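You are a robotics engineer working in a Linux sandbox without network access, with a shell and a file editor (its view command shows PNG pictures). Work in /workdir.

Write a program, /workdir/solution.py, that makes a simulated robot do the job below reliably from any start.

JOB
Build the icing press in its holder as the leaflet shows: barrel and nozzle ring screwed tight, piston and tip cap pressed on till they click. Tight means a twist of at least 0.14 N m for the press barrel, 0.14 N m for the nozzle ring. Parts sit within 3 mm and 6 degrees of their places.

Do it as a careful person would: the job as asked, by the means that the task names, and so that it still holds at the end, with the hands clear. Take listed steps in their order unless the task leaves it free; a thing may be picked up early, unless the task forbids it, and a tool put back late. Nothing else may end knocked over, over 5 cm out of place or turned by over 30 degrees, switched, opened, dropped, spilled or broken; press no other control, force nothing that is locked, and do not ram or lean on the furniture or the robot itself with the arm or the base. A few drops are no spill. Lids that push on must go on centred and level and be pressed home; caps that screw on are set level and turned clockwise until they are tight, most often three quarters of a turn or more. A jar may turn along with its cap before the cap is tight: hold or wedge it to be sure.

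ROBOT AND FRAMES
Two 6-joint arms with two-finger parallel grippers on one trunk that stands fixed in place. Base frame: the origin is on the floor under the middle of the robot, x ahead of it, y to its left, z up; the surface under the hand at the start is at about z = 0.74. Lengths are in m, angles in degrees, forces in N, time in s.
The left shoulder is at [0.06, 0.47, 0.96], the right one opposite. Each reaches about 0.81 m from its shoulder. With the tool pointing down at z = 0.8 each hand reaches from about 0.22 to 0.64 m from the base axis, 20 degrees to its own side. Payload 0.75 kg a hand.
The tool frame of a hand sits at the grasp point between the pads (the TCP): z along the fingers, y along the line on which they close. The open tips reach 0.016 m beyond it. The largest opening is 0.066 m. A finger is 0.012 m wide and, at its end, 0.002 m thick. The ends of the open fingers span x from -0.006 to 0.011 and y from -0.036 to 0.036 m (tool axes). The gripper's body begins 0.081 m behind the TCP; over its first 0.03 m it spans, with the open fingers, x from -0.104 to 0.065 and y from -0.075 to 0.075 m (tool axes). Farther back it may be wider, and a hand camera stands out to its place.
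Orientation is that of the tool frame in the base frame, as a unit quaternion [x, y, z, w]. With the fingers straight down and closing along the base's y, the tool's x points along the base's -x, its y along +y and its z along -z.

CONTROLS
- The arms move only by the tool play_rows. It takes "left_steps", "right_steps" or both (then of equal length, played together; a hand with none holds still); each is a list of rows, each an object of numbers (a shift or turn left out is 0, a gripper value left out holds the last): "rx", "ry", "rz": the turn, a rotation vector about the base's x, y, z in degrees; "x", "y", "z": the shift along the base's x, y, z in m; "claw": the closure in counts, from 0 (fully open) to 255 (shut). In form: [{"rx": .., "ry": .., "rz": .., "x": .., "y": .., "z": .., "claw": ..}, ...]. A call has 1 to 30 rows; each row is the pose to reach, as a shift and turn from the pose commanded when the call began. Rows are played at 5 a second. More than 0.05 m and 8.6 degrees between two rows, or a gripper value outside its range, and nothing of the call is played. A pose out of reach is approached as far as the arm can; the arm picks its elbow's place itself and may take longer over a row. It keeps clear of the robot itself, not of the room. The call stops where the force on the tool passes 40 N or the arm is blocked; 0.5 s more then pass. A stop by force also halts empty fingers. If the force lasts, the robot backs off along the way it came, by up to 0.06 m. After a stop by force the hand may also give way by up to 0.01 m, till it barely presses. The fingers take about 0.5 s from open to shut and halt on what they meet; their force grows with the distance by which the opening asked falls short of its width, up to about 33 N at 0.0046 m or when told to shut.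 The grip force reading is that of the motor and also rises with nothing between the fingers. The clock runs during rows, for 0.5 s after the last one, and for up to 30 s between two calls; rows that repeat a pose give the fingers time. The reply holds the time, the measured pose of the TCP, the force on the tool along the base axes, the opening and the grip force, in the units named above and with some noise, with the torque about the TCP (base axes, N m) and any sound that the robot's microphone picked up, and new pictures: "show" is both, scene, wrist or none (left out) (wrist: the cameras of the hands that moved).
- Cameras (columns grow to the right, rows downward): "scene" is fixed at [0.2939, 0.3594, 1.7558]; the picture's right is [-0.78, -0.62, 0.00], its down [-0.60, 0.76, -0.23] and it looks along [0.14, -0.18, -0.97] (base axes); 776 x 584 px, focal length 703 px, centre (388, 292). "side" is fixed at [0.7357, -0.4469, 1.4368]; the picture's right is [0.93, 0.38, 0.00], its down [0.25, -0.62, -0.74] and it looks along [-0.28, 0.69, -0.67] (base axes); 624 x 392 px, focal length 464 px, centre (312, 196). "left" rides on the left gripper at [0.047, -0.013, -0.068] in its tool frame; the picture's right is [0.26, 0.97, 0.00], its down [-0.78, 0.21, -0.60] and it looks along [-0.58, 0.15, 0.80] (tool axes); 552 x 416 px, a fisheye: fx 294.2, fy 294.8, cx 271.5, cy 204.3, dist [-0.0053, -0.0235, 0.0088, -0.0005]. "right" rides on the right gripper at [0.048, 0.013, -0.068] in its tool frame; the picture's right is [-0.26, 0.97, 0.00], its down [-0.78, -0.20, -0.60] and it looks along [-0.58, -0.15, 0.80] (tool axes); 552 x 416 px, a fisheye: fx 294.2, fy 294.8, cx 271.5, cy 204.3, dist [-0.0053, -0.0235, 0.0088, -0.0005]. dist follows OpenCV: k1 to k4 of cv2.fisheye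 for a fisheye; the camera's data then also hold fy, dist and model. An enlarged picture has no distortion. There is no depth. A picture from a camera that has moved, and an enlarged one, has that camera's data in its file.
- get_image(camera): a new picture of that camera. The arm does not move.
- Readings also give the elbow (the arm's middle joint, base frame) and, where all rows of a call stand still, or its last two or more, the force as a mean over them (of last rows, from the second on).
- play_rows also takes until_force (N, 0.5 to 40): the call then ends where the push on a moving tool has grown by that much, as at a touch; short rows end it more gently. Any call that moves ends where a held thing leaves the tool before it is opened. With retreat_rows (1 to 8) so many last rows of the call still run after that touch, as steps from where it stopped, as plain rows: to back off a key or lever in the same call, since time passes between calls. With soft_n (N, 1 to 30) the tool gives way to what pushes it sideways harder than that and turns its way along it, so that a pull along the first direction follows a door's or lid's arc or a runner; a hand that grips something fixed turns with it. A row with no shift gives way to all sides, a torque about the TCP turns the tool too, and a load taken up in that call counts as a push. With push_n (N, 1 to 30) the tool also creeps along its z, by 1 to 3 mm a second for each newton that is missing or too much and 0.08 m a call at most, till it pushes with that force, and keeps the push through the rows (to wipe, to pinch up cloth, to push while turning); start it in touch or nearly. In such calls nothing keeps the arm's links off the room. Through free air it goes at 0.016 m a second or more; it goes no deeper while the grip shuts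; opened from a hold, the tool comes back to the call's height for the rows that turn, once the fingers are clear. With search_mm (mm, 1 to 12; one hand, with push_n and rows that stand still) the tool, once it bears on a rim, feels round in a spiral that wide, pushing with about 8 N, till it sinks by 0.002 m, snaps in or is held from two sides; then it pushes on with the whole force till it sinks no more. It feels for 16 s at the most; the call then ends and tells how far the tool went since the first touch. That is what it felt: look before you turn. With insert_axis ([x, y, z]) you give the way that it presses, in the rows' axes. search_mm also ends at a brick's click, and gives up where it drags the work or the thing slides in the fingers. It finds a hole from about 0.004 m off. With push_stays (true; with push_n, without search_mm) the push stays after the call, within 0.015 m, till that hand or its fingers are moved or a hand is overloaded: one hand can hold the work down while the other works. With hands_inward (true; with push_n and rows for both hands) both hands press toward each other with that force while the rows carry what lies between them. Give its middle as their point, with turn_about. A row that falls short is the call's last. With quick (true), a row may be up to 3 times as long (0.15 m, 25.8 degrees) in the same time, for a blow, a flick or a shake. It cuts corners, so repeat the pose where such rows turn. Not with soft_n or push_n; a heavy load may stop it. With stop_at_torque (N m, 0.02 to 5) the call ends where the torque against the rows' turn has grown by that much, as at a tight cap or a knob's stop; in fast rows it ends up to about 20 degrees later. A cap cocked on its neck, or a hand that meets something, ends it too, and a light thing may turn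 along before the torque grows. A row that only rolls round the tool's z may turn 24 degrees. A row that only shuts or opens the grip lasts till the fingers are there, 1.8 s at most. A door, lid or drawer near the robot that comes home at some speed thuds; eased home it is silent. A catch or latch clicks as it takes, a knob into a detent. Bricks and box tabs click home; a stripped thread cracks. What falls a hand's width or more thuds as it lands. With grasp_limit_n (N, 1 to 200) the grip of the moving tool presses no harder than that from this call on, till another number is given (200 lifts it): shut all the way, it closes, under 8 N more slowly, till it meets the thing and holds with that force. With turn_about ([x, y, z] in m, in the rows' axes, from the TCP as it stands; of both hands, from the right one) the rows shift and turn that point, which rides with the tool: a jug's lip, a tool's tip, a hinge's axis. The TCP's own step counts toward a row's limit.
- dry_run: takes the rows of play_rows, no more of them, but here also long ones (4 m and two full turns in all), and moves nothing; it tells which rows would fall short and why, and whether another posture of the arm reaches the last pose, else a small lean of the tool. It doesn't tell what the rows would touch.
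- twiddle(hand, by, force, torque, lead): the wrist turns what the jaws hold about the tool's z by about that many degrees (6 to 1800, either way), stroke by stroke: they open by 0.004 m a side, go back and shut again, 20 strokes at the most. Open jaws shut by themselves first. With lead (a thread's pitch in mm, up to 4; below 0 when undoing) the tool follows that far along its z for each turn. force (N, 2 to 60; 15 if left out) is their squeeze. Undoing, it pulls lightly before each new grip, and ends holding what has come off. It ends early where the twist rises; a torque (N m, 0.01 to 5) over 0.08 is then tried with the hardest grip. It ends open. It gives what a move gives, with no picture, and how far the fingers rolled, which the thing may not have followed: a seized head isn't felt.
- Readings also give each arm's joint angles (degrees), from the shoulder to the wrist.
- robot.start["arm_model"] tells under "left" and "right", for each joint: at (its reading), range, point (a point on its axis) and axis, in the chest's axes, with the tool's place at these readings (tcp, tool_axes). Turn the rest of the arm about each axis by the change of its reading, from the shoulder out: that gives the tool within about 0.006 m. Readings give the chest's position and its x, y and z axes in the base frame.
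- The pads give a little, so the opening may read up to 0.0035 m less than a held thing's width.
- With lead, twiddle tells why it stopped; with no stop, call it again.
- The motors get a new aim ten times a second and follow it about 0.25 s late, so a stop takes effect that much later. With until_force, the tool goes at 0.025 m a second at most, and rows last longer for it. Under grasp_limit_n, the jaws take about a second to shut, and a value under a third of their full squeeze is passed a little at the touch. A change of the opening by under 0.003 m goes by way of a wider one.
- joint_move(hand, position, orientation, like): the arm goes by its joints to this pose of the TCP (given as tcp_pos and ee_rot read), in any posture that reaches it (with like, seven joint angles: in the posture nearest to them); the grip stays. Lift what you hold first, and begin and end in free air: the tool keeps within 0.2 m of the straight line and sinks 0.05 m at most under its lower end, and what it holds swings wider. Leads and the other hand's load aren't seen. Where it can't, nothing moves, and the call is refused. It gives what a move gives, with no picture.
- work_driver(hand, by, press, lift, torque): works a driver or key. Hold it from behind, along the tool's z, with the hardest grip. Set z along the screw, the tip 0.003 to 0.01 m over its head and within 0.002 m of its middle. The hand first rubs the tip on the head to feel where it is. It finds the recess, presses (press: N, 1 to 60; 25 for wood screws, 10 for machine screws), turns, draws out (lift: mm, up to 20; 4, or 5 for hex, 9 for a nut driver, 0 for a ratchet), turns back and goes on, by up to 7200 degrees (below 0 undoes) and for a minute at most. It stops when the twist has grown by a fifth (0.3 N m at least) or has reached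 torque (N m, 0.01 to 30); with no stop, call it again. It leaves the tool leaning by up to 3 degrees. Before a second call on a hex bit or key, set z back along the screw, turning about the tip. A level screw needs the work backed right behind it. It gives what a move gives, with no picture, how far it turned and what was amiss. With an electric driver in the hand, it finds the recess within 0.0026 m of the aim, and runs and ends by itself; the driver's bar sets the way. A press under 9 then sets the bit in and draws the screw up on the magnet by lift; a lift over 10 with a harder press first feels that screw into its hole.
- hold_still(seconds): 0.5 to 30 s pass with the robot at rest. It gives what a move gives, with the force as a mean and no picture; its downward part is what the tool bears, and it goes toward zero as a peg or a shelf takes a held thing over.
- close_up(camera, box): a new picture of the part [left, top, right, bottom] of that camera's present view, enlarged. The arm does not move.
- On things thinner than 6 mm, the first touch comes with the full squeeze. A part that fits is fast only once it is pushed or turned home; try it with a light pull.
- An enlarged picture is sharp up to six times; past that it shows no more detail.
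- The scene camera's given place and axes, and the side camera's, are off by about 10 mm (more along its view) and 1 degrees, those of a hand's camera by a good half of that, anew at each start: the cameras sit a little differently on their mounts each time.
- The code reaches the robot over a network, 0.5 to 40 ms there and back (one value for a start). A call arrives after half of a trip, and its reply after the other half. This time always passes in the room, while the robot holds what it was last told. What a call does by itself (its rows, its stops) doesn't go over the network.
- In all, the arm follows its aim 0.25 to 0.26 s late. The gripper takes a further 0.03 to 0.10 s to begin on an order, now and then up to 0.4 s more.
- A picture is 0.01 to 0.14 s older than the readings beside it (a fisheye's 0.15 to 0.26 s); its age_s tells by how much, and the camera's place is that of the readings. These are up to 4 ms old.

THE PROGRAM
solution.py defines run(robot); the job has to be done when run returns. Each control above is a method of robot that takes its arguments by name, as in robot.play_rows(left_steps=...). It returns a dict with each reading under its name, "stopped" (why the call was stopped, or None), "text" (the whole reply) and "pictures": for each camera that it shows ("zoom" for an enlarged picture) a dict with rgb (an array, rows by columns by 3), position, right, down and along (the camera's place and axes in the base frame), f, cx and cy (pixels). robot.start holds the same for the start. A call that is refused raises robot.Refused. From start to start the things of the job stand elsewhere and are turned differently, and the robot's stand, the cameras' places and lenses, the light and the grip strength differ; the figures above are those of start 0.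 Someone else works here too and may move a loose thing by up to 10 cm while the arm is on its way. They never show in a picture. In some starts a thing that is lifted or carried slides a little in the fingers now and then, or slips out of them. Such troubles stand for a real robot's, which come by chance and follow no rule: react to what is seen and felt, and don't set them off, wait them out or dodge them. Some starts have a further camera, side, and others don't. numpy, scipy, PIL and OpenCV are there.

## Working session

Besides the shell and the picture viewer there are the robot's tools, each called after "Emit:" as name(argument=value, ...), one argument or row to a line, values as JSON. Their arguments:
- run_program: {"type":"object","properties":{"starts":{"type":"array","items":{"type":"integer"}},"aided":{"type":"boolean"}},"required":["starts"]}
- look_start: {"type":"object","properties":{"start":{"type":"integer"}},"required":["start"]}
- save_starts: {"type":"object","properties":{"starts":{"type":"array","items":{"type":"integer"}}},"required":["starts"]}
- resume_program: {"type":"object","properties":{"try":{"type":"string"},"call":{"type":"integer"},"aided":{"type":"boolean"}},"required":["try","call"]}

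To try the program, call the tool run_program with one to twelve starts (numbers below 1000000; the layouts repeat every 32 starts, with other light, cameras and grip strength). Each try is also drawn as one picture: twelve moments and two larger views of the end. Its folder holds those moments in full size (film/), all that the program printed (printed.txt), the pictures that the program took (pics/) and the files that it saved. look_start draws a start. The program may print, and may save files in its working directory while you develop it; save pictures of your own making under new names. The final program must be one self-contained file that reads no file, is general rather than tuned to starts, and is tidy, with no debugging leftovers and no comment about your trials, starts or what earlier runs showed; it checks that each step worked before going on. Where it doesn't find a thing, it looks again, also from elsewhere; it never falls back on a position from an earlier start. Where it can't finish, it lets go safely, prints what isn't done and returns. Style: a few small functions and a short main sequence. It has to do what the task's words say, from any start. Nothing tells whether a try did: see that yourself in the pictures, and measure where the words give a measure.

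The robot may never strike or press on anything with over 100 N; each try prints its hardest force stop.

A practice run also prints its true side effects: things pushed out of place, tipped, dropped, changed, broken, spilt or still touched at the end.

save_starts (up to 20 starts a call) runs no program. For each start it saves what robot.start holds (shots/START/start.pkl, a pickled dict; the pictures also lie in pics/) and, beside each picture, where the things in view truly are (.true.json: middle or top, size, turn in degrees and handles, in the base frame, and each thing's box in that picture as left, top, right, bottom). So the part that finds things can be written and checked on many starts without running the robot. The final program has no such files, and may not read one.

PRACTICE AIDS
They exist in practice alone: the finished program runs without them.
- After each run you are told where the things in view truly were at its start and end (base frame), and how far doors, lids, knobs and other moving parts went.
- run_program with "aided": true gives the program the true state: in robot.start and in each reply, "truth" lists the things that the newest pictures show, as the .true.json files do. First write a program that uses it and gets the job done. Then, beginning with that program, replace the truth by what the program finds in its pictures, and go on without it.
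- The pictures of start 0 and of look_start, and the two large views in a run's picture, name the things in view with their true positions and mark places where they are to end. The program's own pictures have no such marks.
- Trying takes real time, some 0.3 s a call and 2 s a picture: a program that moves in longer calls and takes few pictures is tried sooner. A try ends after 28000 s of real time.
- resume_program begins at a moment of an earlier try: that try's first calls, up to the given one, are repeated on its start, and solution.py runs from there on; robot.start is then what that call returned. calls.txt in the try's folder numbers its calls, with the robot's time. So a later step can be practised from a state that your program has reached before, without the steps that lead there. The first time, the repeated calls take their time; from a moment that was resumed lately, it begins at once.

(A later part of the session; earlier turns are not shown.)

Emit:
run_program(
  starts=[256,257,258,259,260,261,262,263,264,265,266,267],
  aided=false,
)

```text
start 256: the program ran to its end; ended at 1116 s after 1053 calls; force stops 0; side effects: none; picture: runs/044_start256/film.png
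truly, at the start (base frame, m): press holder middle [0.291, 0.214, 0.774], turned 74.0 degrees; plunger middle [0.439, 0.113, 0.789], turned 136.0 degrees; winged press head middle [0.571, 0.264, 0.75], turned 176.0 degrees; piston seal middle [0.448, 0.231, 0.744], turned -143.0 degrees; star nozzle middle [0.615, 0.056, 0.76], turned 154.0 degrees; piston middle [0.451, 0.306, 0.75], turned -63.0 degrees; press barrel middle [0.605, 0.133, 0.793], turned -177.0 degrees; nozzle ring middle [0.431, 0.416, 0.749], turned -131.0 degrees; tip cap middle [0.438, -0.138, 0.75], turned 109.0 degrees; cake tin middle [0.57, -0.31, 0.777], turned -90.0 degrees
truly, at the end (base frame, m): press holder middle [0.291, 0.214, 0.774], turned 75.0 degrees; plunger middle [0.291, 0.214, 0.813], turned 127.0 degrees; winged press head middle [0.291, 0.213, 0.806], turned 74.0 degrees; piston seal middle [0.291, 0.214, 0.866], turned 110.0 degrees; star nozzle middle [0.291, 0.213, 0.928], turned -47.0 degrees; piston middle [0.291, 0.214, 0.863], turned -68.0 degrees; press barrel middle [0.291, 0.213, 0.859], turned -76.0 degrees; nozzle ring middle [0.291, 0.213, 0.906], turned 134.0 degrees; tip cap middle [0.291, 0.213, 0.943], turned -4.0 degrees; lid middle [0.58, 0.71, 0.828], turned -90.0 degrees; biscuit tin middle [0.58, 0.71, 0.782], turned -90.0 degrees; cake tin middle [0.57, -0.31, 0.777], turned -90.0 degrees
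plunger: fitted
head: fitted
piston: fitted
the seal is not where it should be; trying again
seal: fitted
the left arm stopped: stopped in row 1 (left hand): the held thing left the tool; the commanded pose is now the measured one; trying again
barrel: fitted
nozzle: fitted
ring: fitted
cap: fitted
the press is built

start 257: the program ran to its end; ended at 1593 s after 1460 calls; force stops 0; side effects: none; picture: runs/044_start257/film.png
truly, at the start (base frame, m): press holder middle [0.472, 0.043, 0.774], turned -89.0 degrees; plunger middle [0.41, 0.4, 0.789], turned 75.0 degrees; winged press head middle [0.236, -0.083, 0.75], turned -146.0 degrees; piston seal middle [0.635, -0.087, 0.744], turned -118.0 degrees; star nozzle middle [0.351, -0.029, 0.76], turned 146.0 degrees; piston middle [0.426, 0.236, 0.75], turned -162.0 degrees; press barrel middle [0.329, 0.136, 0.793], turned 16.0 degrees; nozzle ring middle [0.481, 0.326, 0.749], turned 4.0 degrees; tip cap middle [0.601, 0.156, 0.75], turned 132.0 degrees
truly, at the end (base frame, m): press holder middle [0.473, 0.043, 0.774], turned -89.0 degrees; plunger middle [0.473, 0.043, 0.813], turned -67.0 degrees; winged press head middle [0.473, 0.042, 0.806], turned -89.0 degrees; piston seal middle [0.473, 0.042, 0.866], turned -112.0 degrees; star nozzle middle [0.473, 0.042, 0.928], turned 54.0 degrees; piston middle [0.473, 0.043, 0.863], turned 46.0 degrees; press barrel middle [0.473, 0.042, 0.859], turned -92.0 degrees; nozzle ring middle [0.473, 0.042, 0.906], turned -162.0 degrees; tip cap middle [0.473, 0.042, 0.943], turned 154.0 degrees; lid middle [0.58, 0.61, 0.828], turned -90.0 degrees; biscuit tin middle [0.58, 0.61, 0.782], turned -90.0 degrees; cake tin middle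 [0.57, -0.41, 0.777], turned -90.0 degrees
plunger: fitted
head: fitted
piston: fitted
seal: fitted
barrel: fitted
the nozzle is not where it should be; trying again
nozzle: fitted
ring: fitted
cap: fitted
the press is built

start 258: the program ran to its end; ended at 1637 s after 1377 calls; force stops 0; side effects: none; picture: runs/044_start258/film.png
truly, at the start (base frame, m): press holder middle [0.412, 0.01, 0.774], turned 116.0 degrees; plunger middle [0.638, 0.211, 0.789], turned 44.0 degrees; winged press head middle [0.254, -0.066, 0.75], turned 119.0 degrees; piston seal middle [0.58, -0.06, 0.744], turned -2.0 degrees; star nozzle middle [0.499, -0.127, 0.76], turned 131.0 degrees; piston middle [0.446, 0.287, 0.75], turned -92.0 degrees; press barrel middle [0.557, 0.108, 0.793], turned -66.0 degrees; nozzle ring middle [0.359, 0.226, 0.749], turned 102.0 degrees; tip cap middle [0.582, -0.312, 0.75], turned -64.0 degrees; cake tin middle [0.57, -0.51, 0.777], turned -90.0 degrees
truly, at the end (base frame, m): press holder middle [0.412, 0.01, 0.774], turned 115.0 degrees; plunger middle [0.412, 0.009, 0.813], turned -19.0 degrees; winged press head middle [0.412, 0.01, 0.806], turned -65.0 degrees; piston seal middle [0.412, 0.01, 0.866], turned 47.0 degrees; star nozzle middle [0.412, 0.01, 0.928], turned 8.0 degrees; piston middle [0.412, 0.009, 0.863], turned 11.0 degrees; press barrel middle [0.412, 0.01, 0.859], turned -45.0 degrees; nozzle ring middle [0.412, 0.01, 0.906], turned -126.0 degrees; tip cap middle [0.412, 0.01, 0.943], turned 35.0 degrees; lid middle [0.58, 0.51, 0.828], turned -90.0 degrees; biscuit tin middle [0.58, 0.51, 0.782], turned -90.0 degrees; cake tin middle [0.57, -0.51, 0.777], turned -90.0 degrees
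plunger: fitted
head: fitted
piston: fitted
seal: fitted
barrel: fitted
nozzle: fitted
the ring is not where it should be; trying again
ring: fitted
cap: fitted
the press is built

start 259: the program ran to its end; ended at 1600 s after 1238 calls; force stops 0; side effects: none; picture: runs/044_start259/film.png
truly, at the start (base frame, m): press holder middle [0.393, 0.161, 0.774], turned 19.0 degrees; plunger middle [0.451, 0.553, 0.789], turned -54.0 degrees; winged press head middle [0.288, -0.005, 0.75], turned -31.0 degrees; piston seal middle [0.534, 0.065, 0.744], turned 53.0 degrees; star nozzle middle [0.554, -0.135, 0.76], turned -58.0 degrees; piston middle [0.374, 0.298, 0.75], turned -48.0 degrees; press barrel middle [0.556, -0.015, 0.793], turned -17.0 degrees; nozzle ring middle [0.511, 0.365, 0.749], turned -45.0 degrees; tip cap middle [0.43, -0.145, 0.75], turned -45.0 degrees; cake tin middle [0.57, -0.31, 0.777], turned -90.0 degrees
truly, at the end (base frame, m): press holder middle [0.393, 0.161, 0.774], turned 19.0 degrees; plunger middle [0.394, 0.161, 0.813], turned -107.0 degrees; winged press head middle [0.393, 0.161, 0.806], turned 18.0 degrees; piston seal middle [0.393, 0.161, 0.866], turned -47.0 degrees; star nozzle middle [0.393, 0.161, 0.928], turned 24.0 degrees; piston middle [0.394, 0.161, 0.863], turned -96.0 degrees; press barrel middle [0.393, 0.161, 0.859], turned 67.0 degrees; nozzle ring middle [0.393, 0.161, 0.906], turned 113.0 degrees; tip cap middle [0.206, 0.019, 0.75], turned 15.0 degrees; lid middle [0.58, 0.71, 0.828], turned -90.0 degrees; biscuit tin middle [0.58, 0.71, 0.782], turned -90.0 degrees; cake tin middle [0.57, -0.31, 0.777], turned -90.0 degrees
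plunger: fitted
head: fitted
the piston is not where it should be; trying again
piston: fitted
seal: fitted
barrel: fitted
nozzle: fitted
ring: fitted
the cap is not where it should be; trying again
the left arm falls short; trying again
the left arm falls short; trying again
the left arm falls short; trying again
the left arm falls short; trying again
the left hand meets something; trying again
the left hand meets something; trying again
the left hand meets something; trying again
the left arm falls short; trying again
the left arm falls short; trying again
the cap could not be fitted; not done: cap, final check

start 260: the program ran to its end; ended at 1197 s after 1083 calls; force stops 0; side effects: none; picture: runs/044_start260/film.png
truly, at the start (base frame, m): press holder middle [0.3, -0.046, 0.774], turned -60.0 degrees; plunger middle [0.469, 0.176, 0.789], turned 78.0 degrees; winged press head middle [0.487, -0.234, 0.75], turned 53.0 degrees; piston seal middle [0.443, 0.029, 0.744], turned -123.0 degrees; star nozzle middle [0.541, -0.047, 0.76], turned -144.0 degrees; piston middle [0.341, 0.124, 0.75], turned -22.0 degrees; press barrel middle [0.383, 0.202, 0.793], turned 62.0 degrees; nozzle ring middle [0.527, 0.079, 0.749], turned 64.0 degrees; tip cap middle [0.451, 0.105, 0.75], turned -10.0 degrees
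truly, at the end (base frame, m): press holder middle [0.3, -0.045, 0.774], turned -61.0 degrees; plunger middle [0.301, -0.046, 0.813], turned 146.0 degrees; winged press head middle [0.301, -0.046, 0.806], turned 119.0 degrees; piston seal middle [0.301, -0.046, 0.866], turned -145.0 degrees; star nozzle middle [0.301, -0.046, 0.928], turned 136.0 degrees; piston middle [0.301, -0.046, 0.863], turned -145.0 degrees; press barrel middle [0.301, -0.046, 0.859], turned -56.0 degrees; nozzle ring middle [0.301, -0.046, 0.906], turned 60.0 degrees; tip cap middle [0.301, -0.046, 0.943], turned -94.0 degrees; lid middle [0.58, 0.51, 0.828], turned -90.0 degrees; biscuit tin middle [0.58, 0.51, 0.782], turned -90.0 degrees; cake tin middle [0.57, -0.51, 0.777], turned -90.0 degrees
plunger: fitted
head: fitted
piston: fitted
seal: fitted
barrel: fitted
nozzle: fitted
ring: fitted
cap: fitted
the press is built

start 261: the program ran to its end; ended at 1211 s after 1106 calls; force stops 0; side effects: none; picture: runs/044_start261/film.png
truly, at the start (base frame, m): press holder middle [0.523, 0.215, 0.774], turned 140.0 degrees; plunger middle [0.368, 0.361, 0.789], turned -146.0 degrees; winged press head middle [0.45, -0.04, 0.75], turned -174.0 degrees; piston seal middle [0.557, 0.073, 0.744], turned 38.0 degrees; star nozzle middle [0.584, -0.077, 0.76], turned 129.0 degrees; piston middle [0.581, 0.351, 0.75], turned 167.0 degrees; press barrel middle [0.287, 0.193, 0.793], turned -58.0 degrees; nozzle ring middle [0.384, 0.514, 0.749], turned 41.0 degrees; tip cap middle [0.382, -0.138, 0.75], turned 164.0 degrees; cake tin middle [0.57, -0.31, 0.777], turned -90.0 degrees
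truly, at the end (base frame, m): press holder middle [0.523, 0.215, 0.774], turned 140.0 degrees; plunger middle [0.524, 0.214, 0.813], turned -152.0 degrees; winged press head middle [0.524, 0.214, 0.806], turned 140.0 degrees; piston seal middle [0.524, 0.214, 0.866], turned -39.0 degrees; star nozzle middle [0.524, 0.214, 0.928], turned -91.0 degrees; piston middle [0.524, 0.214, 0.863], turned 141.0 degrees; press barrel middle [0.524, 0.214, 0.859], turned -140.0 degrees; nozzle ring middle [0.524, 0.214, 0.906], turned -95.0 degrees; tip cap middle [0.524, 0.214, 0.943], turned 152.0 degrees; lid middle [0.58, 0.71, 0.828], turned -90.0 degrees
plunger: fitted
head: fitted
piston: fitted
seal: fitted
barrel: fitted
nozzle: fitted
ring: fitted
cap: fitted
the press is built

start 262: the program ran to its end; ended at 1362 s after 1179 calls; force stops 0; side effects: none; picture: runs/044_start262/film.png
truly, at the start (base frame, m): press holder middle [0.446, 0.109, 0.774], turned 78.0 degrees; plunger middle [0.62, -0.047, 0.789], turned 69.0 degrees; winged press head middle [0.366, -0.113, 0.75], turned -129.0 degrees; piston seal middle [0.536, -0.181, 0.744], turned -40.0 degrees; star nozzle middle [0.504, -0.054, 0.76], turned 15.0 degrees; piston middle [0.504, 0.392, 0.75], turned -133.0 degrees; press barrel middle [0.484, 0.282, 0.793], turned 176.0 degrees; nozzle ring middle [0.596, 0.388, 0.749], turned -123.0 degrees; tip cap middle [0.579, 0.097, 0.75], turned -179.0 degrees
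truly, at the end (base frame, m): press holder middle [0.446, 0.109, 0.774], turned 78.0 degrees; plunger middle [0.446, 0.11, 0.813], turned 78.0 degrees; winged press head middle [0.446, 0.11, 0.806], turned 78.0 degrees; piston seal middle [0.446, 0.11, 0.866], turned -1.0 degrees; star nozzle middle [0.446, 0.11, 0.928], turned -27.0 degrees; piston middle [0.446, 0.11, 0.863], turned 33.0 degrees; press barrel middle [0.446, 0.11, 0.859], turned 57.0 degrees; nozzle ring middle [0.446, 0.11, 0.906], turned -159.0 degrees; tip cap middle [0.446, 0.11, 0.943], turned -92.0 degrees; lid middle [0.63, 0.61, 0.828], turned -90.0 degrees; biscuit tin middle [0.63, 0.61, 0.782], turned -90.0 degrees
plunger: fitted
the head is not where it should be; trying again
head: fitted
the piston is not where it should be; trying again
piston: fitted
seal: fitted
barrel: fitted
nozzle: fitted
ring: fitted
cap: fitted
the press is built

start 263: the program ran to its end; ended at 1268 s after 1125 calls; force stops 0; side effects: none; picture: runs/044_start263/film.png
truly, at the start (base frame, m): press holder middle [0.453, 0.131, 0.774], turned 64.0 degrees; plunger middle [0.365, -0.01, 0.789], turned -122.0 degrees; winged press head middle [0.415, -0.24, 0.75], turned 172.0 degrees; piston seal middle [0.447, -0.103, 0.744], turned 88.0 degrees; star nozzle middle [0.313, 0.102, 0.76], turned -160.0 degrees; piston middle [0.545, 0.271, 0.75], turned -2.0 degrees; press barrel middle [0.312, 0.213, 0.793], turned 23.0 degrees; nozzle ring middle [0.597, 0.071, 0.749], turned -169.0 degrees; tip cap middle [0.611, -0.22, 0.75], turned 27.0 degrees
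truly, at the end (base frame, m): press holder middle [0.453, 0.131, 0.774], turned 63.0 degrees; plunger middle [0.454, 0.131, 0.813], turned -128.0 degrees; winged press head middle [0.453, 0.131, 0.806], turned 63.0 degrees; piston seal middle [0.453, 0.131, 0.866], turned 12.0 degrees; star nozzle middle [0.453, 0.131, 0.928], turned 116.0 degrees; piston middle [0.454, 0.131, 0.863], turned -24.0 degrees; press barrel middle [0.453, 0.131, 0.859], turned -67.0 degrees; nozzle ring middle [0.453, 0.131, 0.906], turned 170.0 degrees; tip cap middle [0.453, 0.131, 0.943], turned -78.0 degrees; lid middle [0.58, 0.56, 0.828], turned -90.0 degrees; cake tin middle [0.57, -0.46, 0.777], turned -90.0 degrees; biscuit tin middle [0.58, 0.56, 0.782], turned -90.0 degrees
plunger: fitted
head: fitted
piston: fitted
the seal is not where it should be; trying again
seal: fitted
barrel: fitted
nozzle: fitted
ring: fitted
cap: fitted
the press is built

start 264: the program ran to its end; ended at 805 s after 706 calls; force stops 0; side effects: none; picture: runs/044_start264/film.png
truly, at the start (base frame, m): press holder middle [0.542, 0.071, 0.774], turned 13.0 degrees; plunger middle [0.455, 0.379, 0.789], turned -37.0 degrees; winged press head middle [0.536, -0.164, 0.75], turned -93.0 degrees; piston seal middle [0.712, -0.181, 0.744], turned -113.0 degrees; star nozzle middle [0.384, 0.02, 0.76], turned -177.0 degrees; piston middle [0.353, 0.228, 0.75], turned -25.0 degrees; press barrel middle [0.538, 0.216, 0.793], turned 99.0 degrees; nozzle ring middle [0.478, 0.306, 0.749], turned -108.0 degrees; tip cap middle [0.537, -0.032, 0.75], turned 157.0 degrees
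truly, at the end (base frame, m): press holder middle [0.542, 0.071, 0.774], turned 13.0 degrees; plunger middle [0.542, 0.071, 0.813], turned 91.0 degrees; winged press head middle [0.542, 0.071, 0.806], turned -167.0 degrees; piston seal middle [0.698, -0.278, 0.744], turned -107.0 degrees; star nozzle middle [0.384, 0.02, 0.76], turned -177.0 degrees; piston middle [0.542, 0.071, 0.863], turned 173.0 degrees; press barrel middle [0.538, 0.216, 0.793], turned 99.0 degrees; nozzle ring middle [0.478, 0.306, 0.749], turned -108.0 degrees; tip cap middle [0.537, -0.032, 0.75], turned 157.0 degrees; lid middle [0.63, 0.61, 0.828], turned -90.0 degrees
plunger: fitted
head: fitted
the piston is not where it should be; trying again
piston: fitted
the seal is not where it should be; trying again
no arm can bring the seal to its place; trying again
no arm can bring the seal to its place; trying again
no arm can bring the seal to its place; trying again
no arm can bring the seal to its place; trying again
no arm can bring the seal to its place; trying again
no arm can bring the seal to its place; trying again
no arm can bring the seal to its place; trying again
no arm can bring the seal to its place; trying again
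no arm can bring the seal to its place; trying again
the seal could not be fitted; not done: seal, barrel, nozzle, ring, cap, final check

start 265: the program ran to its end; ended at 1708 s after 1555 calls; force stops 0; side effects: none; picture: runs/044_start265/film.png
truly, at the start (base frame, m): press holder middle [0.524, 0.04, 0.774], turned 163.0 degrees; plunger middle [0.522, 0.296, 0.789], turned 120.0 degrees; winged press head middle [0.373, -0.123, 0.75], turned 104.0 degrees; piston seal middle [0.407, 0.168, 0.744], turned 33.0 degrees; star nozzle middle [0.583, -0.086, 0.76], turned -17.0 degrees; piston middle [0.533, 0.212, 0.75], turned 157.0 degrees; press barrel middle [0.462, 0.394, 0.793], turned -122.0 degrees; nozzle ring middle [0.312, 0.166, 0.749], turned 159.0 degrees; tip cap middle [0.464, -0.271, 0.75], turned 105.0 degrees
truly, at the end (base frame, m): press holder middle [0.524, 0.04, 0.774], turned 163.0 degrees; plunger middle [0.524, 0.04, 0.813], turned -1.0 degrees; winged press head middle [0.524, 0.04, 0.806], turned 163.0 degrees; piston seal middle [0.524, 0.04, 0.866], turned 34.0 degrees; star nozzle middle [0.525, 0.041, 0.928], turned -62.0 degrees; piston middle [0.524, 0.04, 0.863], turned -152.0 degrees; press barrel middle [0.524, 0.04, 0.859], turned 74.0 degrees; nozzle ring middle [0.524, 0.04, 0.906], turned -64.0 degrees; tip cap middle [0.525, 0.041, 0.943], turned -117.0 degrees; lid middle [0.58, 0.61, 0.828], turned -90.0 degrees; biscuit tin middle [0.58, 0.61, 0.782], turned -90.0 degrees; cake tin middle [0.57, -0.41, 0.777], turned -90.0 degrees
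plunger: fitted
head: fitted
piston: fitted
seal: fitted
barrel: fitted
nozzle: fitted
ring: fitted
cap: fitted
the press is built

start 266: the program ran to its end; ended at 1617 s after 1409 calls; force stops 0; side effects: none; picture: runs/044_start266/film.png
truly, at the start (base frame, m): press holder middle [0.472, 0.002, 0.774], turned -92.0 degrees; plunger middle [0.329, -0.047, 0.789], turned 118.0 degrees; winged press head middle [0.303, 0.035, 0.75], turned 12.0 degrees; piston seal middle [0.515, -0.299, 0.744], turned 78.0 degrees; star nozzle middle [0.599, -0.039, 0.76], turned 162.0 degrees; piston middle [0.363, 0.194, 0.75], turned 96.0 degrees; press barrel middle [0.383, -0.14, 0.793], turned 101.0 degrees; nozzle ring middle [0.583, 0.108, 0.749], turned -11.0 degrees; tip cap middle [0.498, 0.135, 0.75], turned -9.0 degrees
truly, at the end (base frame, m): press holder middle [0.472, 0.002, 0.774], turned -92.0 degrees; plunger middle [0.472, 0.002, 0.813], turned 136.0 degrees; winged press head middle [0.472, 0.003, 0.806], turned 87.0 degrees; piston seal middle [0.472, 0.002, 0.866], turned -176.0 degrees; star nozzle middle [0.471, 0.003, 0.928], turned -175.0 degrees; piston middle [0.472, 0.003, 0.863], turned -175.0 degrees; press barrel middle [0.472, 0.003, 0.859], turned 2.0 degrees; nozzle ring middle [0.472, 0.003, 0.906], turned -6.0 degrees; tip cap middle [0.472, 0.003, 0.943], turned 52.0 degrees; lid middle [0.58, 0.51, 0.828], turned -90.0 degrees; cake tin middle [0.57, -0.51, 0.777], turned -90.0 degrees; biscuit tin middle [0.58, 0.51, 0.782], turned -90.0 degrees
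plunger: fitted
head: fitted
piston: fitted
seal: fitted
barrel: fitted
nozzle: fitted
ring: fitted
cap: fitted
the press is built

start 267: the program ran to its end; ended at 1274 s after 1091 calls; force stops 0; side effects: none; picture: runs/044_start267/film.png
truly, at the start (base frame, m): press holder middle [0.424, 0.136, 0.774], turned -104.0 degrees; plunger middle [0.611, 0.106, 0.789], turned 79.0 degrees; winged press head middle [0.46, -0.273, 0.75], turned 16.0 degrees; piston seal middle [0.442, -0.148, 0.744], turned -112.0 degrees; star nozzle middle [0.585, -0.058, 0.76], turned 26.0 degrees; piston middle [0.577, 0.293, 0.75], turned 79.0 degrees; press barrel middle [0.454, -0.056, 0.793], turned 102.0 degrees; nozzle ring middle [0.394, 0.337, 0.749], turned -45.0 degrees; tip cap middle [0.324, -0.041, 0.75], turned -170.0 degrees
truly, at the end (base frame, m): press holder middle [0.423, 0.136, 0.774], turned -104.0 degrees; plunger middle [0.424, 0.136, 0.813], turned 157.0 degrees; winged press head middle [0.423, 0.136, 0.806], turned 75.0 degrees; piston seal middle [0.424, 0.136, 0.866], turned 161.0 degrees; star nozzle middle [0.423, 0.136, 0.928], turned 71.0 degrees; piston middle [0.424, 0.136, 0.863], turned 48.0 degrees; press barrel middle [0.423, 0.136, 0.859], turned -170.0 degrees; nozzle ring middle [0.423, 0.136, 0.906], turned 24.0 degrees; tip cap middle [0.423, 0.136, 0.943], turned -131.0 degrees; lid middle [0.58, 0.51, 0.828], turned -90.0 degrees; biscuit tin middle [0.58, 0.51, 0.782], turned -90.0 degrees; cake tin middle [0.57, -0.51, 0.777], turned -90.0 degrees
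plunger: fitted
head: fitted
piston: fitted
seal: fitted
barrel: fitted
nozzle: fitted
ring: fitted
cap: fitted
the press is built
```

View /workdir/runs/044_start259/film.png

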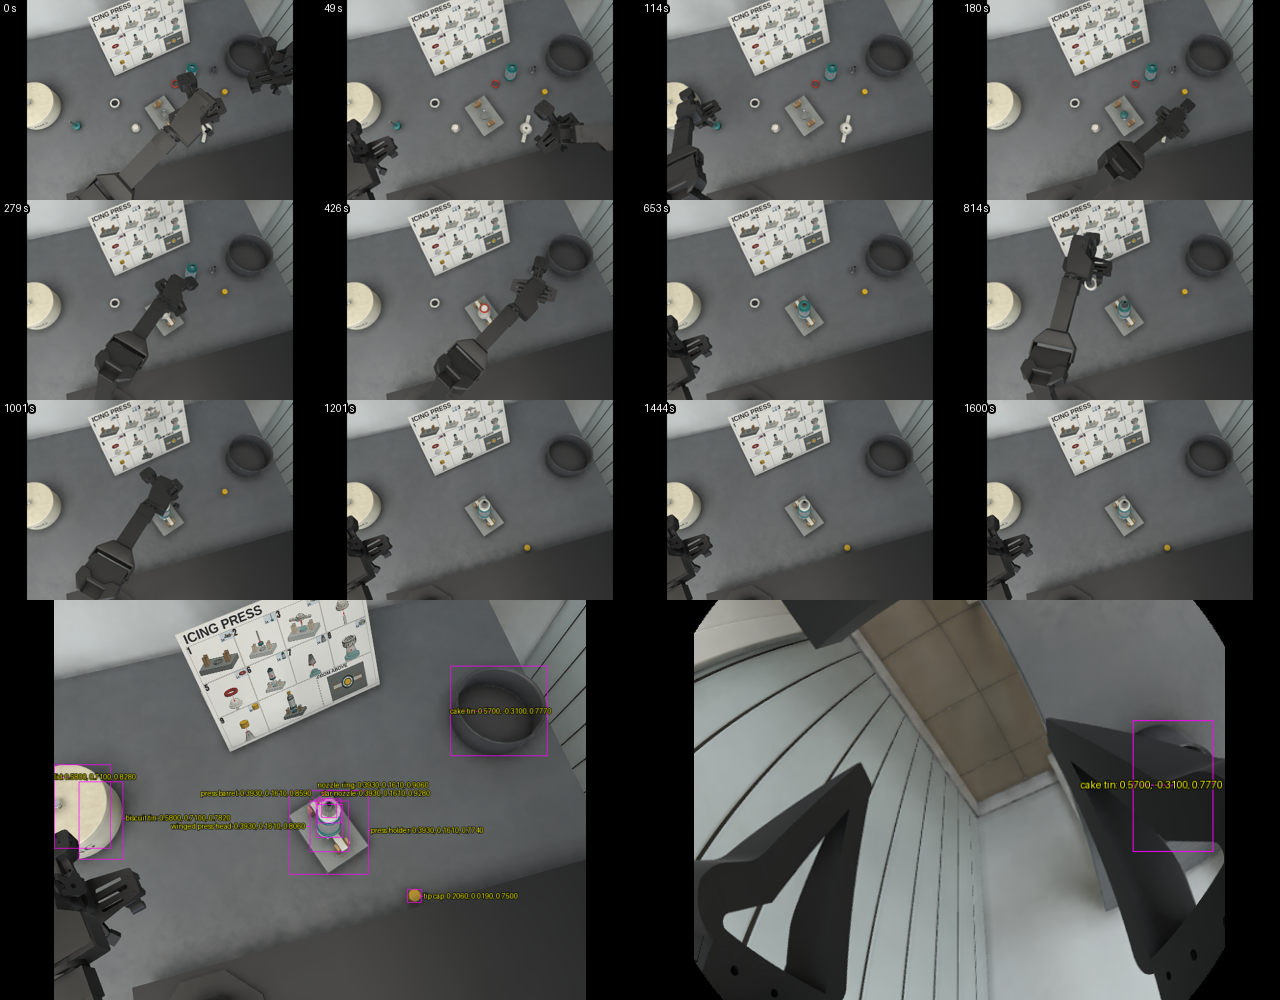

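View /workdir/runs/044_start264/film.png

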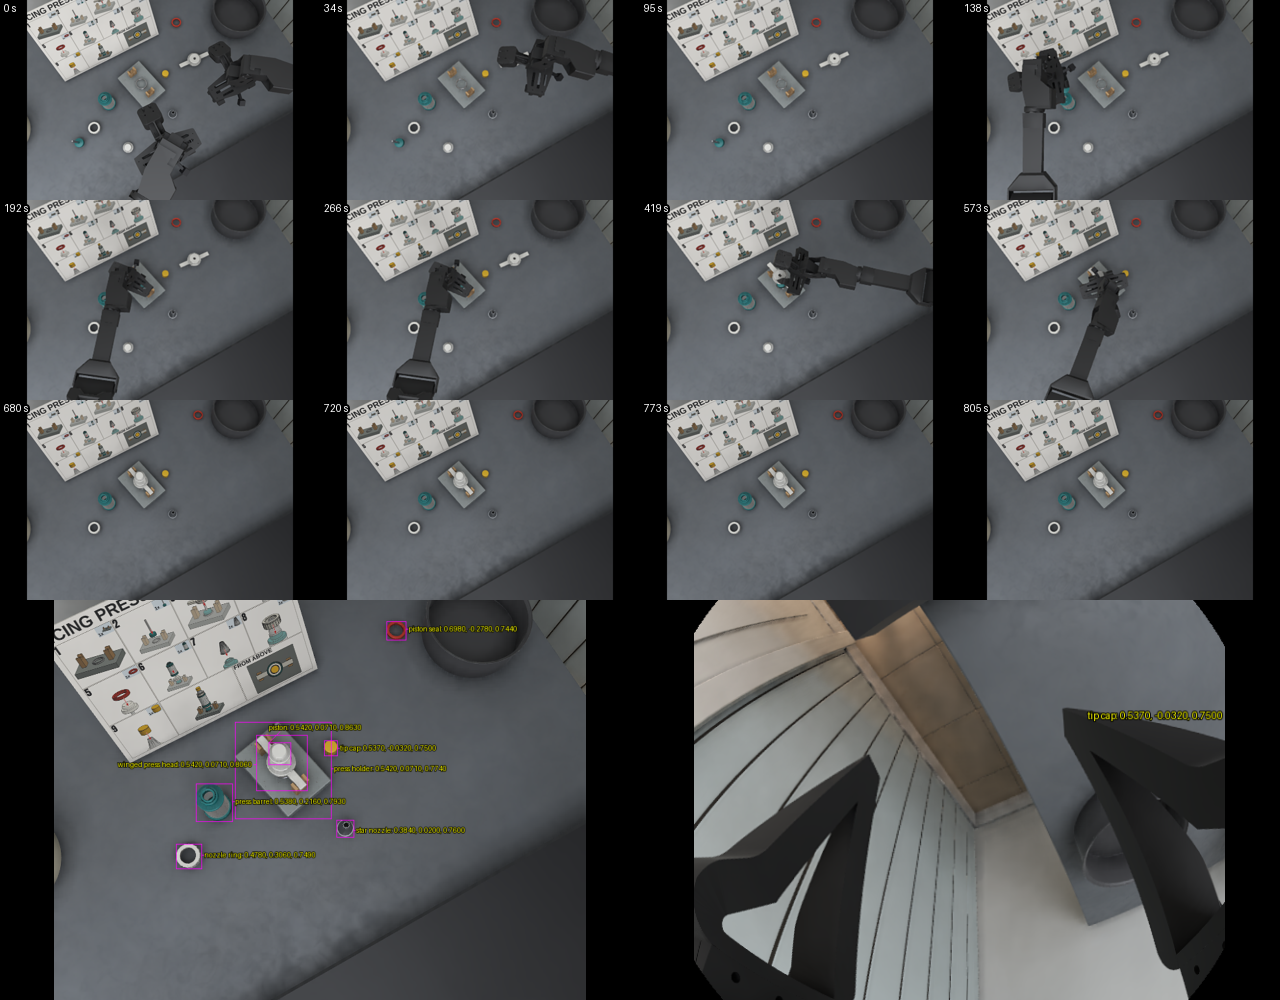

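```bash
cd /workdir && cp solution.py dev/sol_044.py && rm -rf dev/src_044 && cp -r src dev/src_044 && ls runs/044_start264 runs/044_start264/pics | head -30; ls runs/044_start264/pics | wc -l; tail -5 runs/044_start264/calls.txt; cat mk; ls dev
```

```text
runs/044_start264:
calls.txt
film
film.png
pics
printed.txt
solution.py

runs/044_start264/pics:
000_left.json
000_left.png
000_right.json
000_right.png
000_scene.json
000_scene.png
000_side.json
000_side.png
002_left.json
002_left.png
004_left.json
004_left.png
007_right.json
007_right.png
009_right.json
009_right.png
010_scene.json
010_scene.png
011_zoom.json
011_zoom.png
013_zoom.json
408
702 801.9 s play_rows
703 802.7 s joint_move
704 803.4 s play_rows
705 804.7 s play_rows
706 805.5 s joint_move
#!/bin/bash
# mk [extra files]: concatenates src + dev hooks + extras into solution.py
cd /workdir; cat src/*.py dev/hooks.py "$@" > solution.py; python -m py_compile solution.py
ba.py
base0.py
dbg.py
dims.py
dz.py
ed.py
fr.py
hooks.py
k1.py
k2.py
k3.py
kin0.py
layouts.py
ll.py
m1.pkl
m1.py
m2.py
m3.pkl
m3.py
m4.py
m5.pkl
m5.py
m6.py
m7.py
m8.py
mo1.py
mo2.py
mont.py
mounts.pkl
n1.py
n2.py
pc.py
reach.py
rp.py
s0.py
s1.py
s10.py
s2.py
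s3.py
s4.py
s5.py
s6.py
s7.py
s8.py
s9.py
sol_028.py
sol_029.py
sol_031.py
sol_034.py
sol_036.py
sol_038.py
sol_042.py
sol_044.py
src_031
src_037
src_042
src_044
st.py
t1.py
t2.py
t3.py
t4.py
t5.py
t6.py
t7.py
ve.py
wrap1.py
x1.py
x10.py
x11.py
x12.py
x13.py
x14.py
x2.py
x3.py
x4.py
x5.py
x6.py
x7.py
x8.py
x9.py
yw.py
```

```bash
cd /workdir; awk '$2>1040 && $2<1300' runs/044_start259/calls.txt | grep -v play_rows | awk '{printf "%s:%s:%s ", $1,$2,$4}'; echo; ls runs/044_start259/pics | grep png | awk -F_ '$1>900' | tr '\n' ' '; cat dev/pc.py; cat dev/hooks.py
```

```text
910:1047.6:get_image 911:1047.8:close_up 915:1051.6:get_image 916:1051.6:close_up 935:1066.3:get_image 936:1066.3:close_up 939:1072.7:get_image 940:1072.8:close_up 958:1087.0:get_image 959:1087.0:close_up 968:1125.3:get_image 969:1125.5:close_up 971:1127.3:get_image 972:1127.6:close_up 978:1147.0:joint_move 981:1150.0:joint_move 982:1150.1:get_image 983:1150.5:close_up 984:1150.6:close_up 985:1151.3:close_up 991:1169.8:get_image 992:1170.0:close_up 1009:1198.6:joint_move 1012:1201.5:joint_move 1013:1201.5:get_image 1014:1202.0:close_up 1015:1202.1:close_up 1021:1220.6:get_image 1022:1220.9:close_up 1039:1249.6:joint_move 1042:1252.5:joint_move 1043:1252.5:get_image 1044:1253.0:close_up 1045:1253.1:close_up 1051:1271.5:get_image 1052:1271.8:close_up 
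1015_right.png 1016_zoom.png 1026_left.png 1027_zoom.png 1029_left.png 1030_zoom.png 1040_scene.png 1041_zoom.png 1042_zoom.png 1043_zoom.png 1049_left.png 1050_zoom.png 1071_scene.png 1072_zoom.png 1073_zoom.png 1079_left.png 1080_zoom.png 1101_scene.png 1102_zoom.png 1103_zoom.png 1109_left.png 1110_zoom.png 1131_scene.png 1132_zoom.png 1133_zoom.png 1139_left.png 1140_zoom.png 1161_scene.png 1162_zoom.png 1163_zoom.png 1169_left.png 1170_zoom.png 1182_scene.png 1183_zoom.png 1184_zoom.png 1190_left.png 1191_zoom.png 1203_scene.png 1204_zoom.png 1205_zoom.png 1211_left.png 1212_zoom.png 1214_left.png 1215_zoom.png 1228_scene.png 1229_zoom.png 1230_zoom.png 1236_left.png 1237_zoom.png 1258_scene.png 1259_zoom.png 1260_zoom.png 1266_left.png 1267_zoom.png 1288_scene.png 1289_zoom.png 1290_zoom.png 920_left.png 921_zoom.png 943_left.png 944_zoom.png 957_left.png 958_zoom.png 966_right.png 967_zoom.png 971_right.png 972_zoom.png 992_right.png 993_zoom.png 996_right.png 997_zoom.png # pc.py RUN call call ... -> montage of the pictures taken at these calls
import sys,glob,os,cv2,numpy as np
run=sys.argv[1].replace('_','_start')
files=sorted([x for x in glob.glob(f'/workdir/runs/{run}/pics/*.png')],key=lambda x:int(os.path.basename(x).split('_')[0]))
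calls=[int(l.split()[0]) for l in open(f'/workdir/runs/{run}/calls.txt') if 'get_image' in l or 'close_up' in l]
at=dict(zip(calls[::-1],files[::-1]));ims=[]
for c in map(int,sys.argv[2:]):
    im=cv2.imread(at[c]);k=420/max(im.shape[:2]);im=cv2.warpAffine(im,np.array([[k,0,0],[0,k,0]]),(420,420));cv2.putText(im,str(c),(5,20),0,.6,(0,255,255),2);ims.append(im)
while len(ims)%3 and len(ims)>3: ims.append(0*ims[0])
cv2.imwrite('/workdir/view/a.png',np.vstack([np.hstack(ims[i:i+3]) for i in range(0,len(ims),3)]))

# ---- development hooks
import time as _t, pickle as _pk, os as _os
_LOG=open('log.txt','w',buffering=1); _T0=_t.time(); _S=dict(n=0,calls=0,truth={},t=0)
np.set_printoptions(formatter={'float':lambda x:f'{x:.1f}'},linewidth=250)
NAMES={'press leaflet':'leaflet','press holder':'holder','plunger':'plunger','winged press head':'head','piston':'piston','piston seal':'seal','press barrel':'barrel','star nozzle':'nozzle','nozzle ring':'ring','tip cap':'cap'}
def log(*a): print(f"[{_S['calls']} {_S['t']:.0f}s r{_t.time()-_T0:.0f}]",*a,file=_LOG)
def mmdeg(T): return twist(T)/np.r_[[MM]*3,[DEG]*3]
def lean(T): return np.r_[T[:3,3]/MM,T[:2,2]/DEG]
def draw(view,bodies,others=(),size=460):
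    tr=[Trace(view,b,[*bodies,*others]) for b in bodies]; tr=[t.measure(1.2*MM) for t in tr if len(t.points)>3]
    k=size/view.size.max()
    im=cv2.warpAffine(view.rgb,np.array([[k,0,0],[0,k,0]]),(size,size),flags=cv2.INTER_CUBIC)
    for t in tr:
        g,b=t.misfit(.2*MM)
        for u,ok in zip(t.pixels,b>.5): cv2.circle(im,tuple(np.rint(u*k*16).astype(int).tolist()),14,(0,255,0) if ok else (255,0,255),-1,cv2.LINE_AA,4)
    return im
class Spy:
    def __init__(s,r): s._r=r; s.start=r.start; s.Refused=r.Refused; s.note(r.start)
    def note(s,o):
        for t in o.get('truth') or []: _S['truth'][NAMES.get(t['name'],t['name'])]=t
        _S['t']=o.get('time_s',_S['t'])
        x={k:v for k,v in o.items() if not k.startswith(('left','right','chest')) and k not in('text','time_s','truth','pictures','arm_model','stops so far') and v}
        if x: log('REPLY',x)
    def __getattr__(s,n):
        def f(**k):
            o=getattr(s._r,n)(**k); _S['calls']+=1; s.note(o); return o
        return f
def _wrap(owner,name,after):
    g=owner if isinstance(owner,dict) else None
    if g is not None and name not in g: return
    f=g[name] if g is not None else getattr(owner,name)
    def w(*a,**k):
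        r=f(*a,**k); after(r,*a,**k); return r
    if g is not None: g[name]=w
    else: setattr(owner,name,w)
def _tr(th):
    t=_S['truth'].get(th.name);h=_S['truth'].get('holder')
    return f" TRUE {(np.array(t['centre'][:2])-h['centre'][:2])/MM} z{(t['foot_top_z'][0]-TABLE)/MM:.0f} tilt{t['tilt']}" if t and h else ''
def _look(views,b,arm,*targets,**k):
    _S['n']+=1; o=pose(-b.holder.place)
    log(f"look{_S['n']}",arm.side[0],f'w{arm.width/MM:.1f}',' | '.join(f"{t.name} {t.seen:.2f}/{t.in_sight} {lean(o@t.T)}"+('' if t.stands else f' t{tilt_of(t.T):.0f}')+(f" inhand {lean(t.local)}" if t.parent is arm.tool else '')+_tr(t) for t in targets),' '.join(f'{t.name[:3]}{t.seen:.1f}' for t in b.things.values() if t.in_sight>25 and (t.seen<.5 or t is b.holder and len(targets)>1)))
    if 0:
        _os.makedirs('dbg',exist_ok=True)
        cv2.imwrite(f"dbg/{_S['n']}.jpg",np.hstack([draw(v,[*b.things.values(),*arm.fingers],arm.hand) for v in views])[...,::-1])
_wrap(Bench,'look',_look)
G=globals()
_wrap(G,'calibrate',lambda r,b,a:log('calib',a.side,a.error[:6]/DEG,a.error[6:8],a.error[8:14]/MM,a.error[14:]/DEG))
_wrap(G,'find_mount',lambda r,a,v:log('mount',a.side,mmdeg(a.camera.local),[float(round(f.seen,2)) for f in a.fingers]))
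_wrap(G,'plan_carry',lambda r,b,t,*a:log('PLAN',t.name,r[0].side,f'tilt {np.degrees(np.arcsin(-r[1][2,0])):.0f}',r[0].joints_for(t.T@r[1])/DEG,None if r[2] is None else mmdeg(r[2])))
_wrap(G,'plan_clearing',lambda r,b,t:r and log('CHECKPOINT CLEAR',t.name,r[0].side,f'tilt {np.degrees(np.arcsin(-r[1][2,0])):.0f}',r[2][:2,3]/MM))
def tilt_of(T): return np.degrees(np.arccos(np.clip(T[2,2],-1,1)))
_wrap(G,'plan_turn',lambda r,b,t:log('TURN',t.name,r[0].side,f'{tilt_of(t.T):.0f}->{tilt_of(r[2]):.0f}',*[f"w{np.degrees(np.arcsin(-T[2,:2]))} q{r[0].joints_for(T)/DEG}" for T in (t.T@r[1],r[2]@r[1])],r[2][:2,3]/MM))
_wrap(G,'lower',lambda r,a,g,*x,**k:log(f'lowered',r,-a.miss(g)[0]/MM,a.force))
_wrap(G,'stroke',lambda r,a,*x,**k:log(f'stroke',r,f'{a.twisting():.2f}',a.force))
_wrap(G,'plan_strokes',lambda r,b,t:log('STROKES',t.name,r[0].side,np.array(r[1:])/DEG))
def _frames(b): return {**b.things,**{c.name:c for c in b.clutter},**b.cameras,**{a.side:a.tool for a in b.arms},**{a.side+'cam':a.camera for a in b.arms}}
def checkpoint(b,tag):
    fr=_frames(b);nm={id(f):n for n,f in fr.items()}
    st=dict(fr={n:(f.local,nm.get(id(f.parent)),f.home) for n,f in fr.items()},done=[t.name for t in b.done],truth=_S['truth'],calls=_S['calls'],
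            arms=[{k:v for k,v in vars(a).items() if isinstance(v,(np.ndarray,float))} for a in b.arms])
    _pk.dump(st,open(f"ck/{_S['calls']}.pkl",'wb'))
    if tag: log('CHECKPOINT',tag)
_os.makedirs('ck',exist_ok=True)
_wrap(Bench,'__init__',lambda r,b,robot:_pk.dump({**robot.start,'pictures':{n:{k:v for k,v in p.items() if k!='rgb'} for n,p in robot.start['pictures'].items()}},open('ck/start.pkl','wb')))
def restore(robot,path):
    st=_pk.load(open(path,'rb'));sp=Spy(robot);real=sp.start;own=path.split('/ck/')[0]+'/ck/start.pkl';sp.start=_pk.load(open(own if _os.path.exists(own) else f"/workdir/shots/{int(path.split('_start')[1].split('/')[0])%32}/start.pkl",'rb'));b=Bench(sp);fr=_frames(b)
    for n,(T,p,*h) in st['fr'].items(): fr[n].local,fr[n].parent,fr[n].home=T,fr.get(p),(h or [T])[0]
    b.done=[b.things[n] for n in st.get('done',[n for n in PARTS if b.things[n].rides_on(b.holder)])]
    _S['truth']=st['truth'];_S['calls']=st['calls'];r=sp.hold_still(seconds=.5)
    for a,v in zip(b.arms,st['arms']): vars(a).update(v);a.read(r);a.meant=a.q if a.meant is None else a.meant
    return b
_wrap(G,'centre',lambda r,b:checkpoint(b,'centred'))
_wrap(G,'mount',lambda r,b,p:checkpoint(b,p.name))
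_wrap(Bench,'look',lambda r,b,*a,**k:checkpoint(b,None))
_wrap(G,'confirm',lambda r,b,c,v,t,T:log('confirm',c,t.name,r>1,f'{t.seen:.2f}/{t.in_sight}',t.place[:2]/MM,(_S['truth'].get(t.name) or {}).get('centre')))
_wrap(G,'survey',lambda r,b,n:[log('calib',a.side,a.error[:6]/DEG,a.error[6:8],a.error[8:14]/MM,a.error[14:]/DEG) for a in b.arms])
_wrap(Setback,'__init__',lambda r,s,m:log('SETBACK',m))
_PL=open('plays.txt','w',buffering=1)
_wrap(Arm,'play',lambda r,a,*x,**k:print(_S['calls'],int(a.side=='right'),*np.r_[a.aim/DEG,a.q/DEG,a.force,a.torque,a.width/MM,0,a.tool.place/MM,a.twisting()].round(3),file=_PL))
import traceback as _tb
_run=run
def run(robot):
    try: _run(Spy(robot))
    except Exception: log('CRASH',_tb.format_exc(limit=-4)); raise
    log('END')
def carry_on(robot,path,first=None):
    try:
        b=restore(robot,'/workdir/runs/'+path);names=list(PARTS)
        if first: first(b)
        for n in names[len(b.done):]: mount(b,PARTS[n])
        centre(b);retreat(b)
    except Exception: log('CRASH',_tb.format_exc(limit=-4))
    log('END')
```

```bash
cd /workdir && python dev/pc.py 044_259 939 958 968 971 982 991 992 1013 1021; sed -n 940,1012p runs/044_start259/calls.txt | awk '{printf "%s:%s:%s ", $1,$2,substr($4,1,4)}'
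```

```text
940:1072.8:clos 941:1074.3:play 942:1075.0:play 943:1075.8:play 944:1076.5:play 945:1077.2:play 946:1078.0:play 947:1078.7:play 948:1079.5:play 949:1080.2:play 950:1081.0:play 951:1082.5:play 952:1083.2:play 953:1084.0:play 954:1084.7:play 955:1085.5:play 956:1086.2:play 957:1087.0:play 958:1087.0:get_ 959:1087.0:clos 960:1095.2:play 961:1101.7:play 962:1107.5:play 963:1108.8:play 964:1115.4:play 965:1122.0:play 966:1124.5:play 967:1125.2:play 968:1125.3:get_ 969:1125.5:clos 970:1127.3:play 971:1127.3:get_ 972:1127.6:clos 973:1129.0:play 974:1130.5:play 975:1137.1:play 976:1143.7:play 977:1146.2:play 978:1147.0:join 979:1147.7:play 980:1149.3:play 981:1150.0:join 982:1150.1:get_ 983:1150.5:clos 984:1150.6:clos 985:1151.3:clos 986:1154.0:play 987:1160.6:play 988:1167.1:play 989:1169.1:play 990:1169.8:play 991:1169.8:get_ 992:1170.0:clos 993:1172.8:play 994:1173.5:play 995:1174.3:play 996:1175.0:play 997:1175.8:play 998:1176.6:play 999:1177.3:play 1000:1178.1:play 1001:1178.8:play 1002:1179.6:play 1003:1180.3:play 1004:1181.0:play 1005:1182.6:play 1006:1189.2:play 1007:1195.8:play 1008:1197.7:play 1009:1198.6:join 1010:1199.4:play 1011:1200.7:play 1012:1201.5:join 
```

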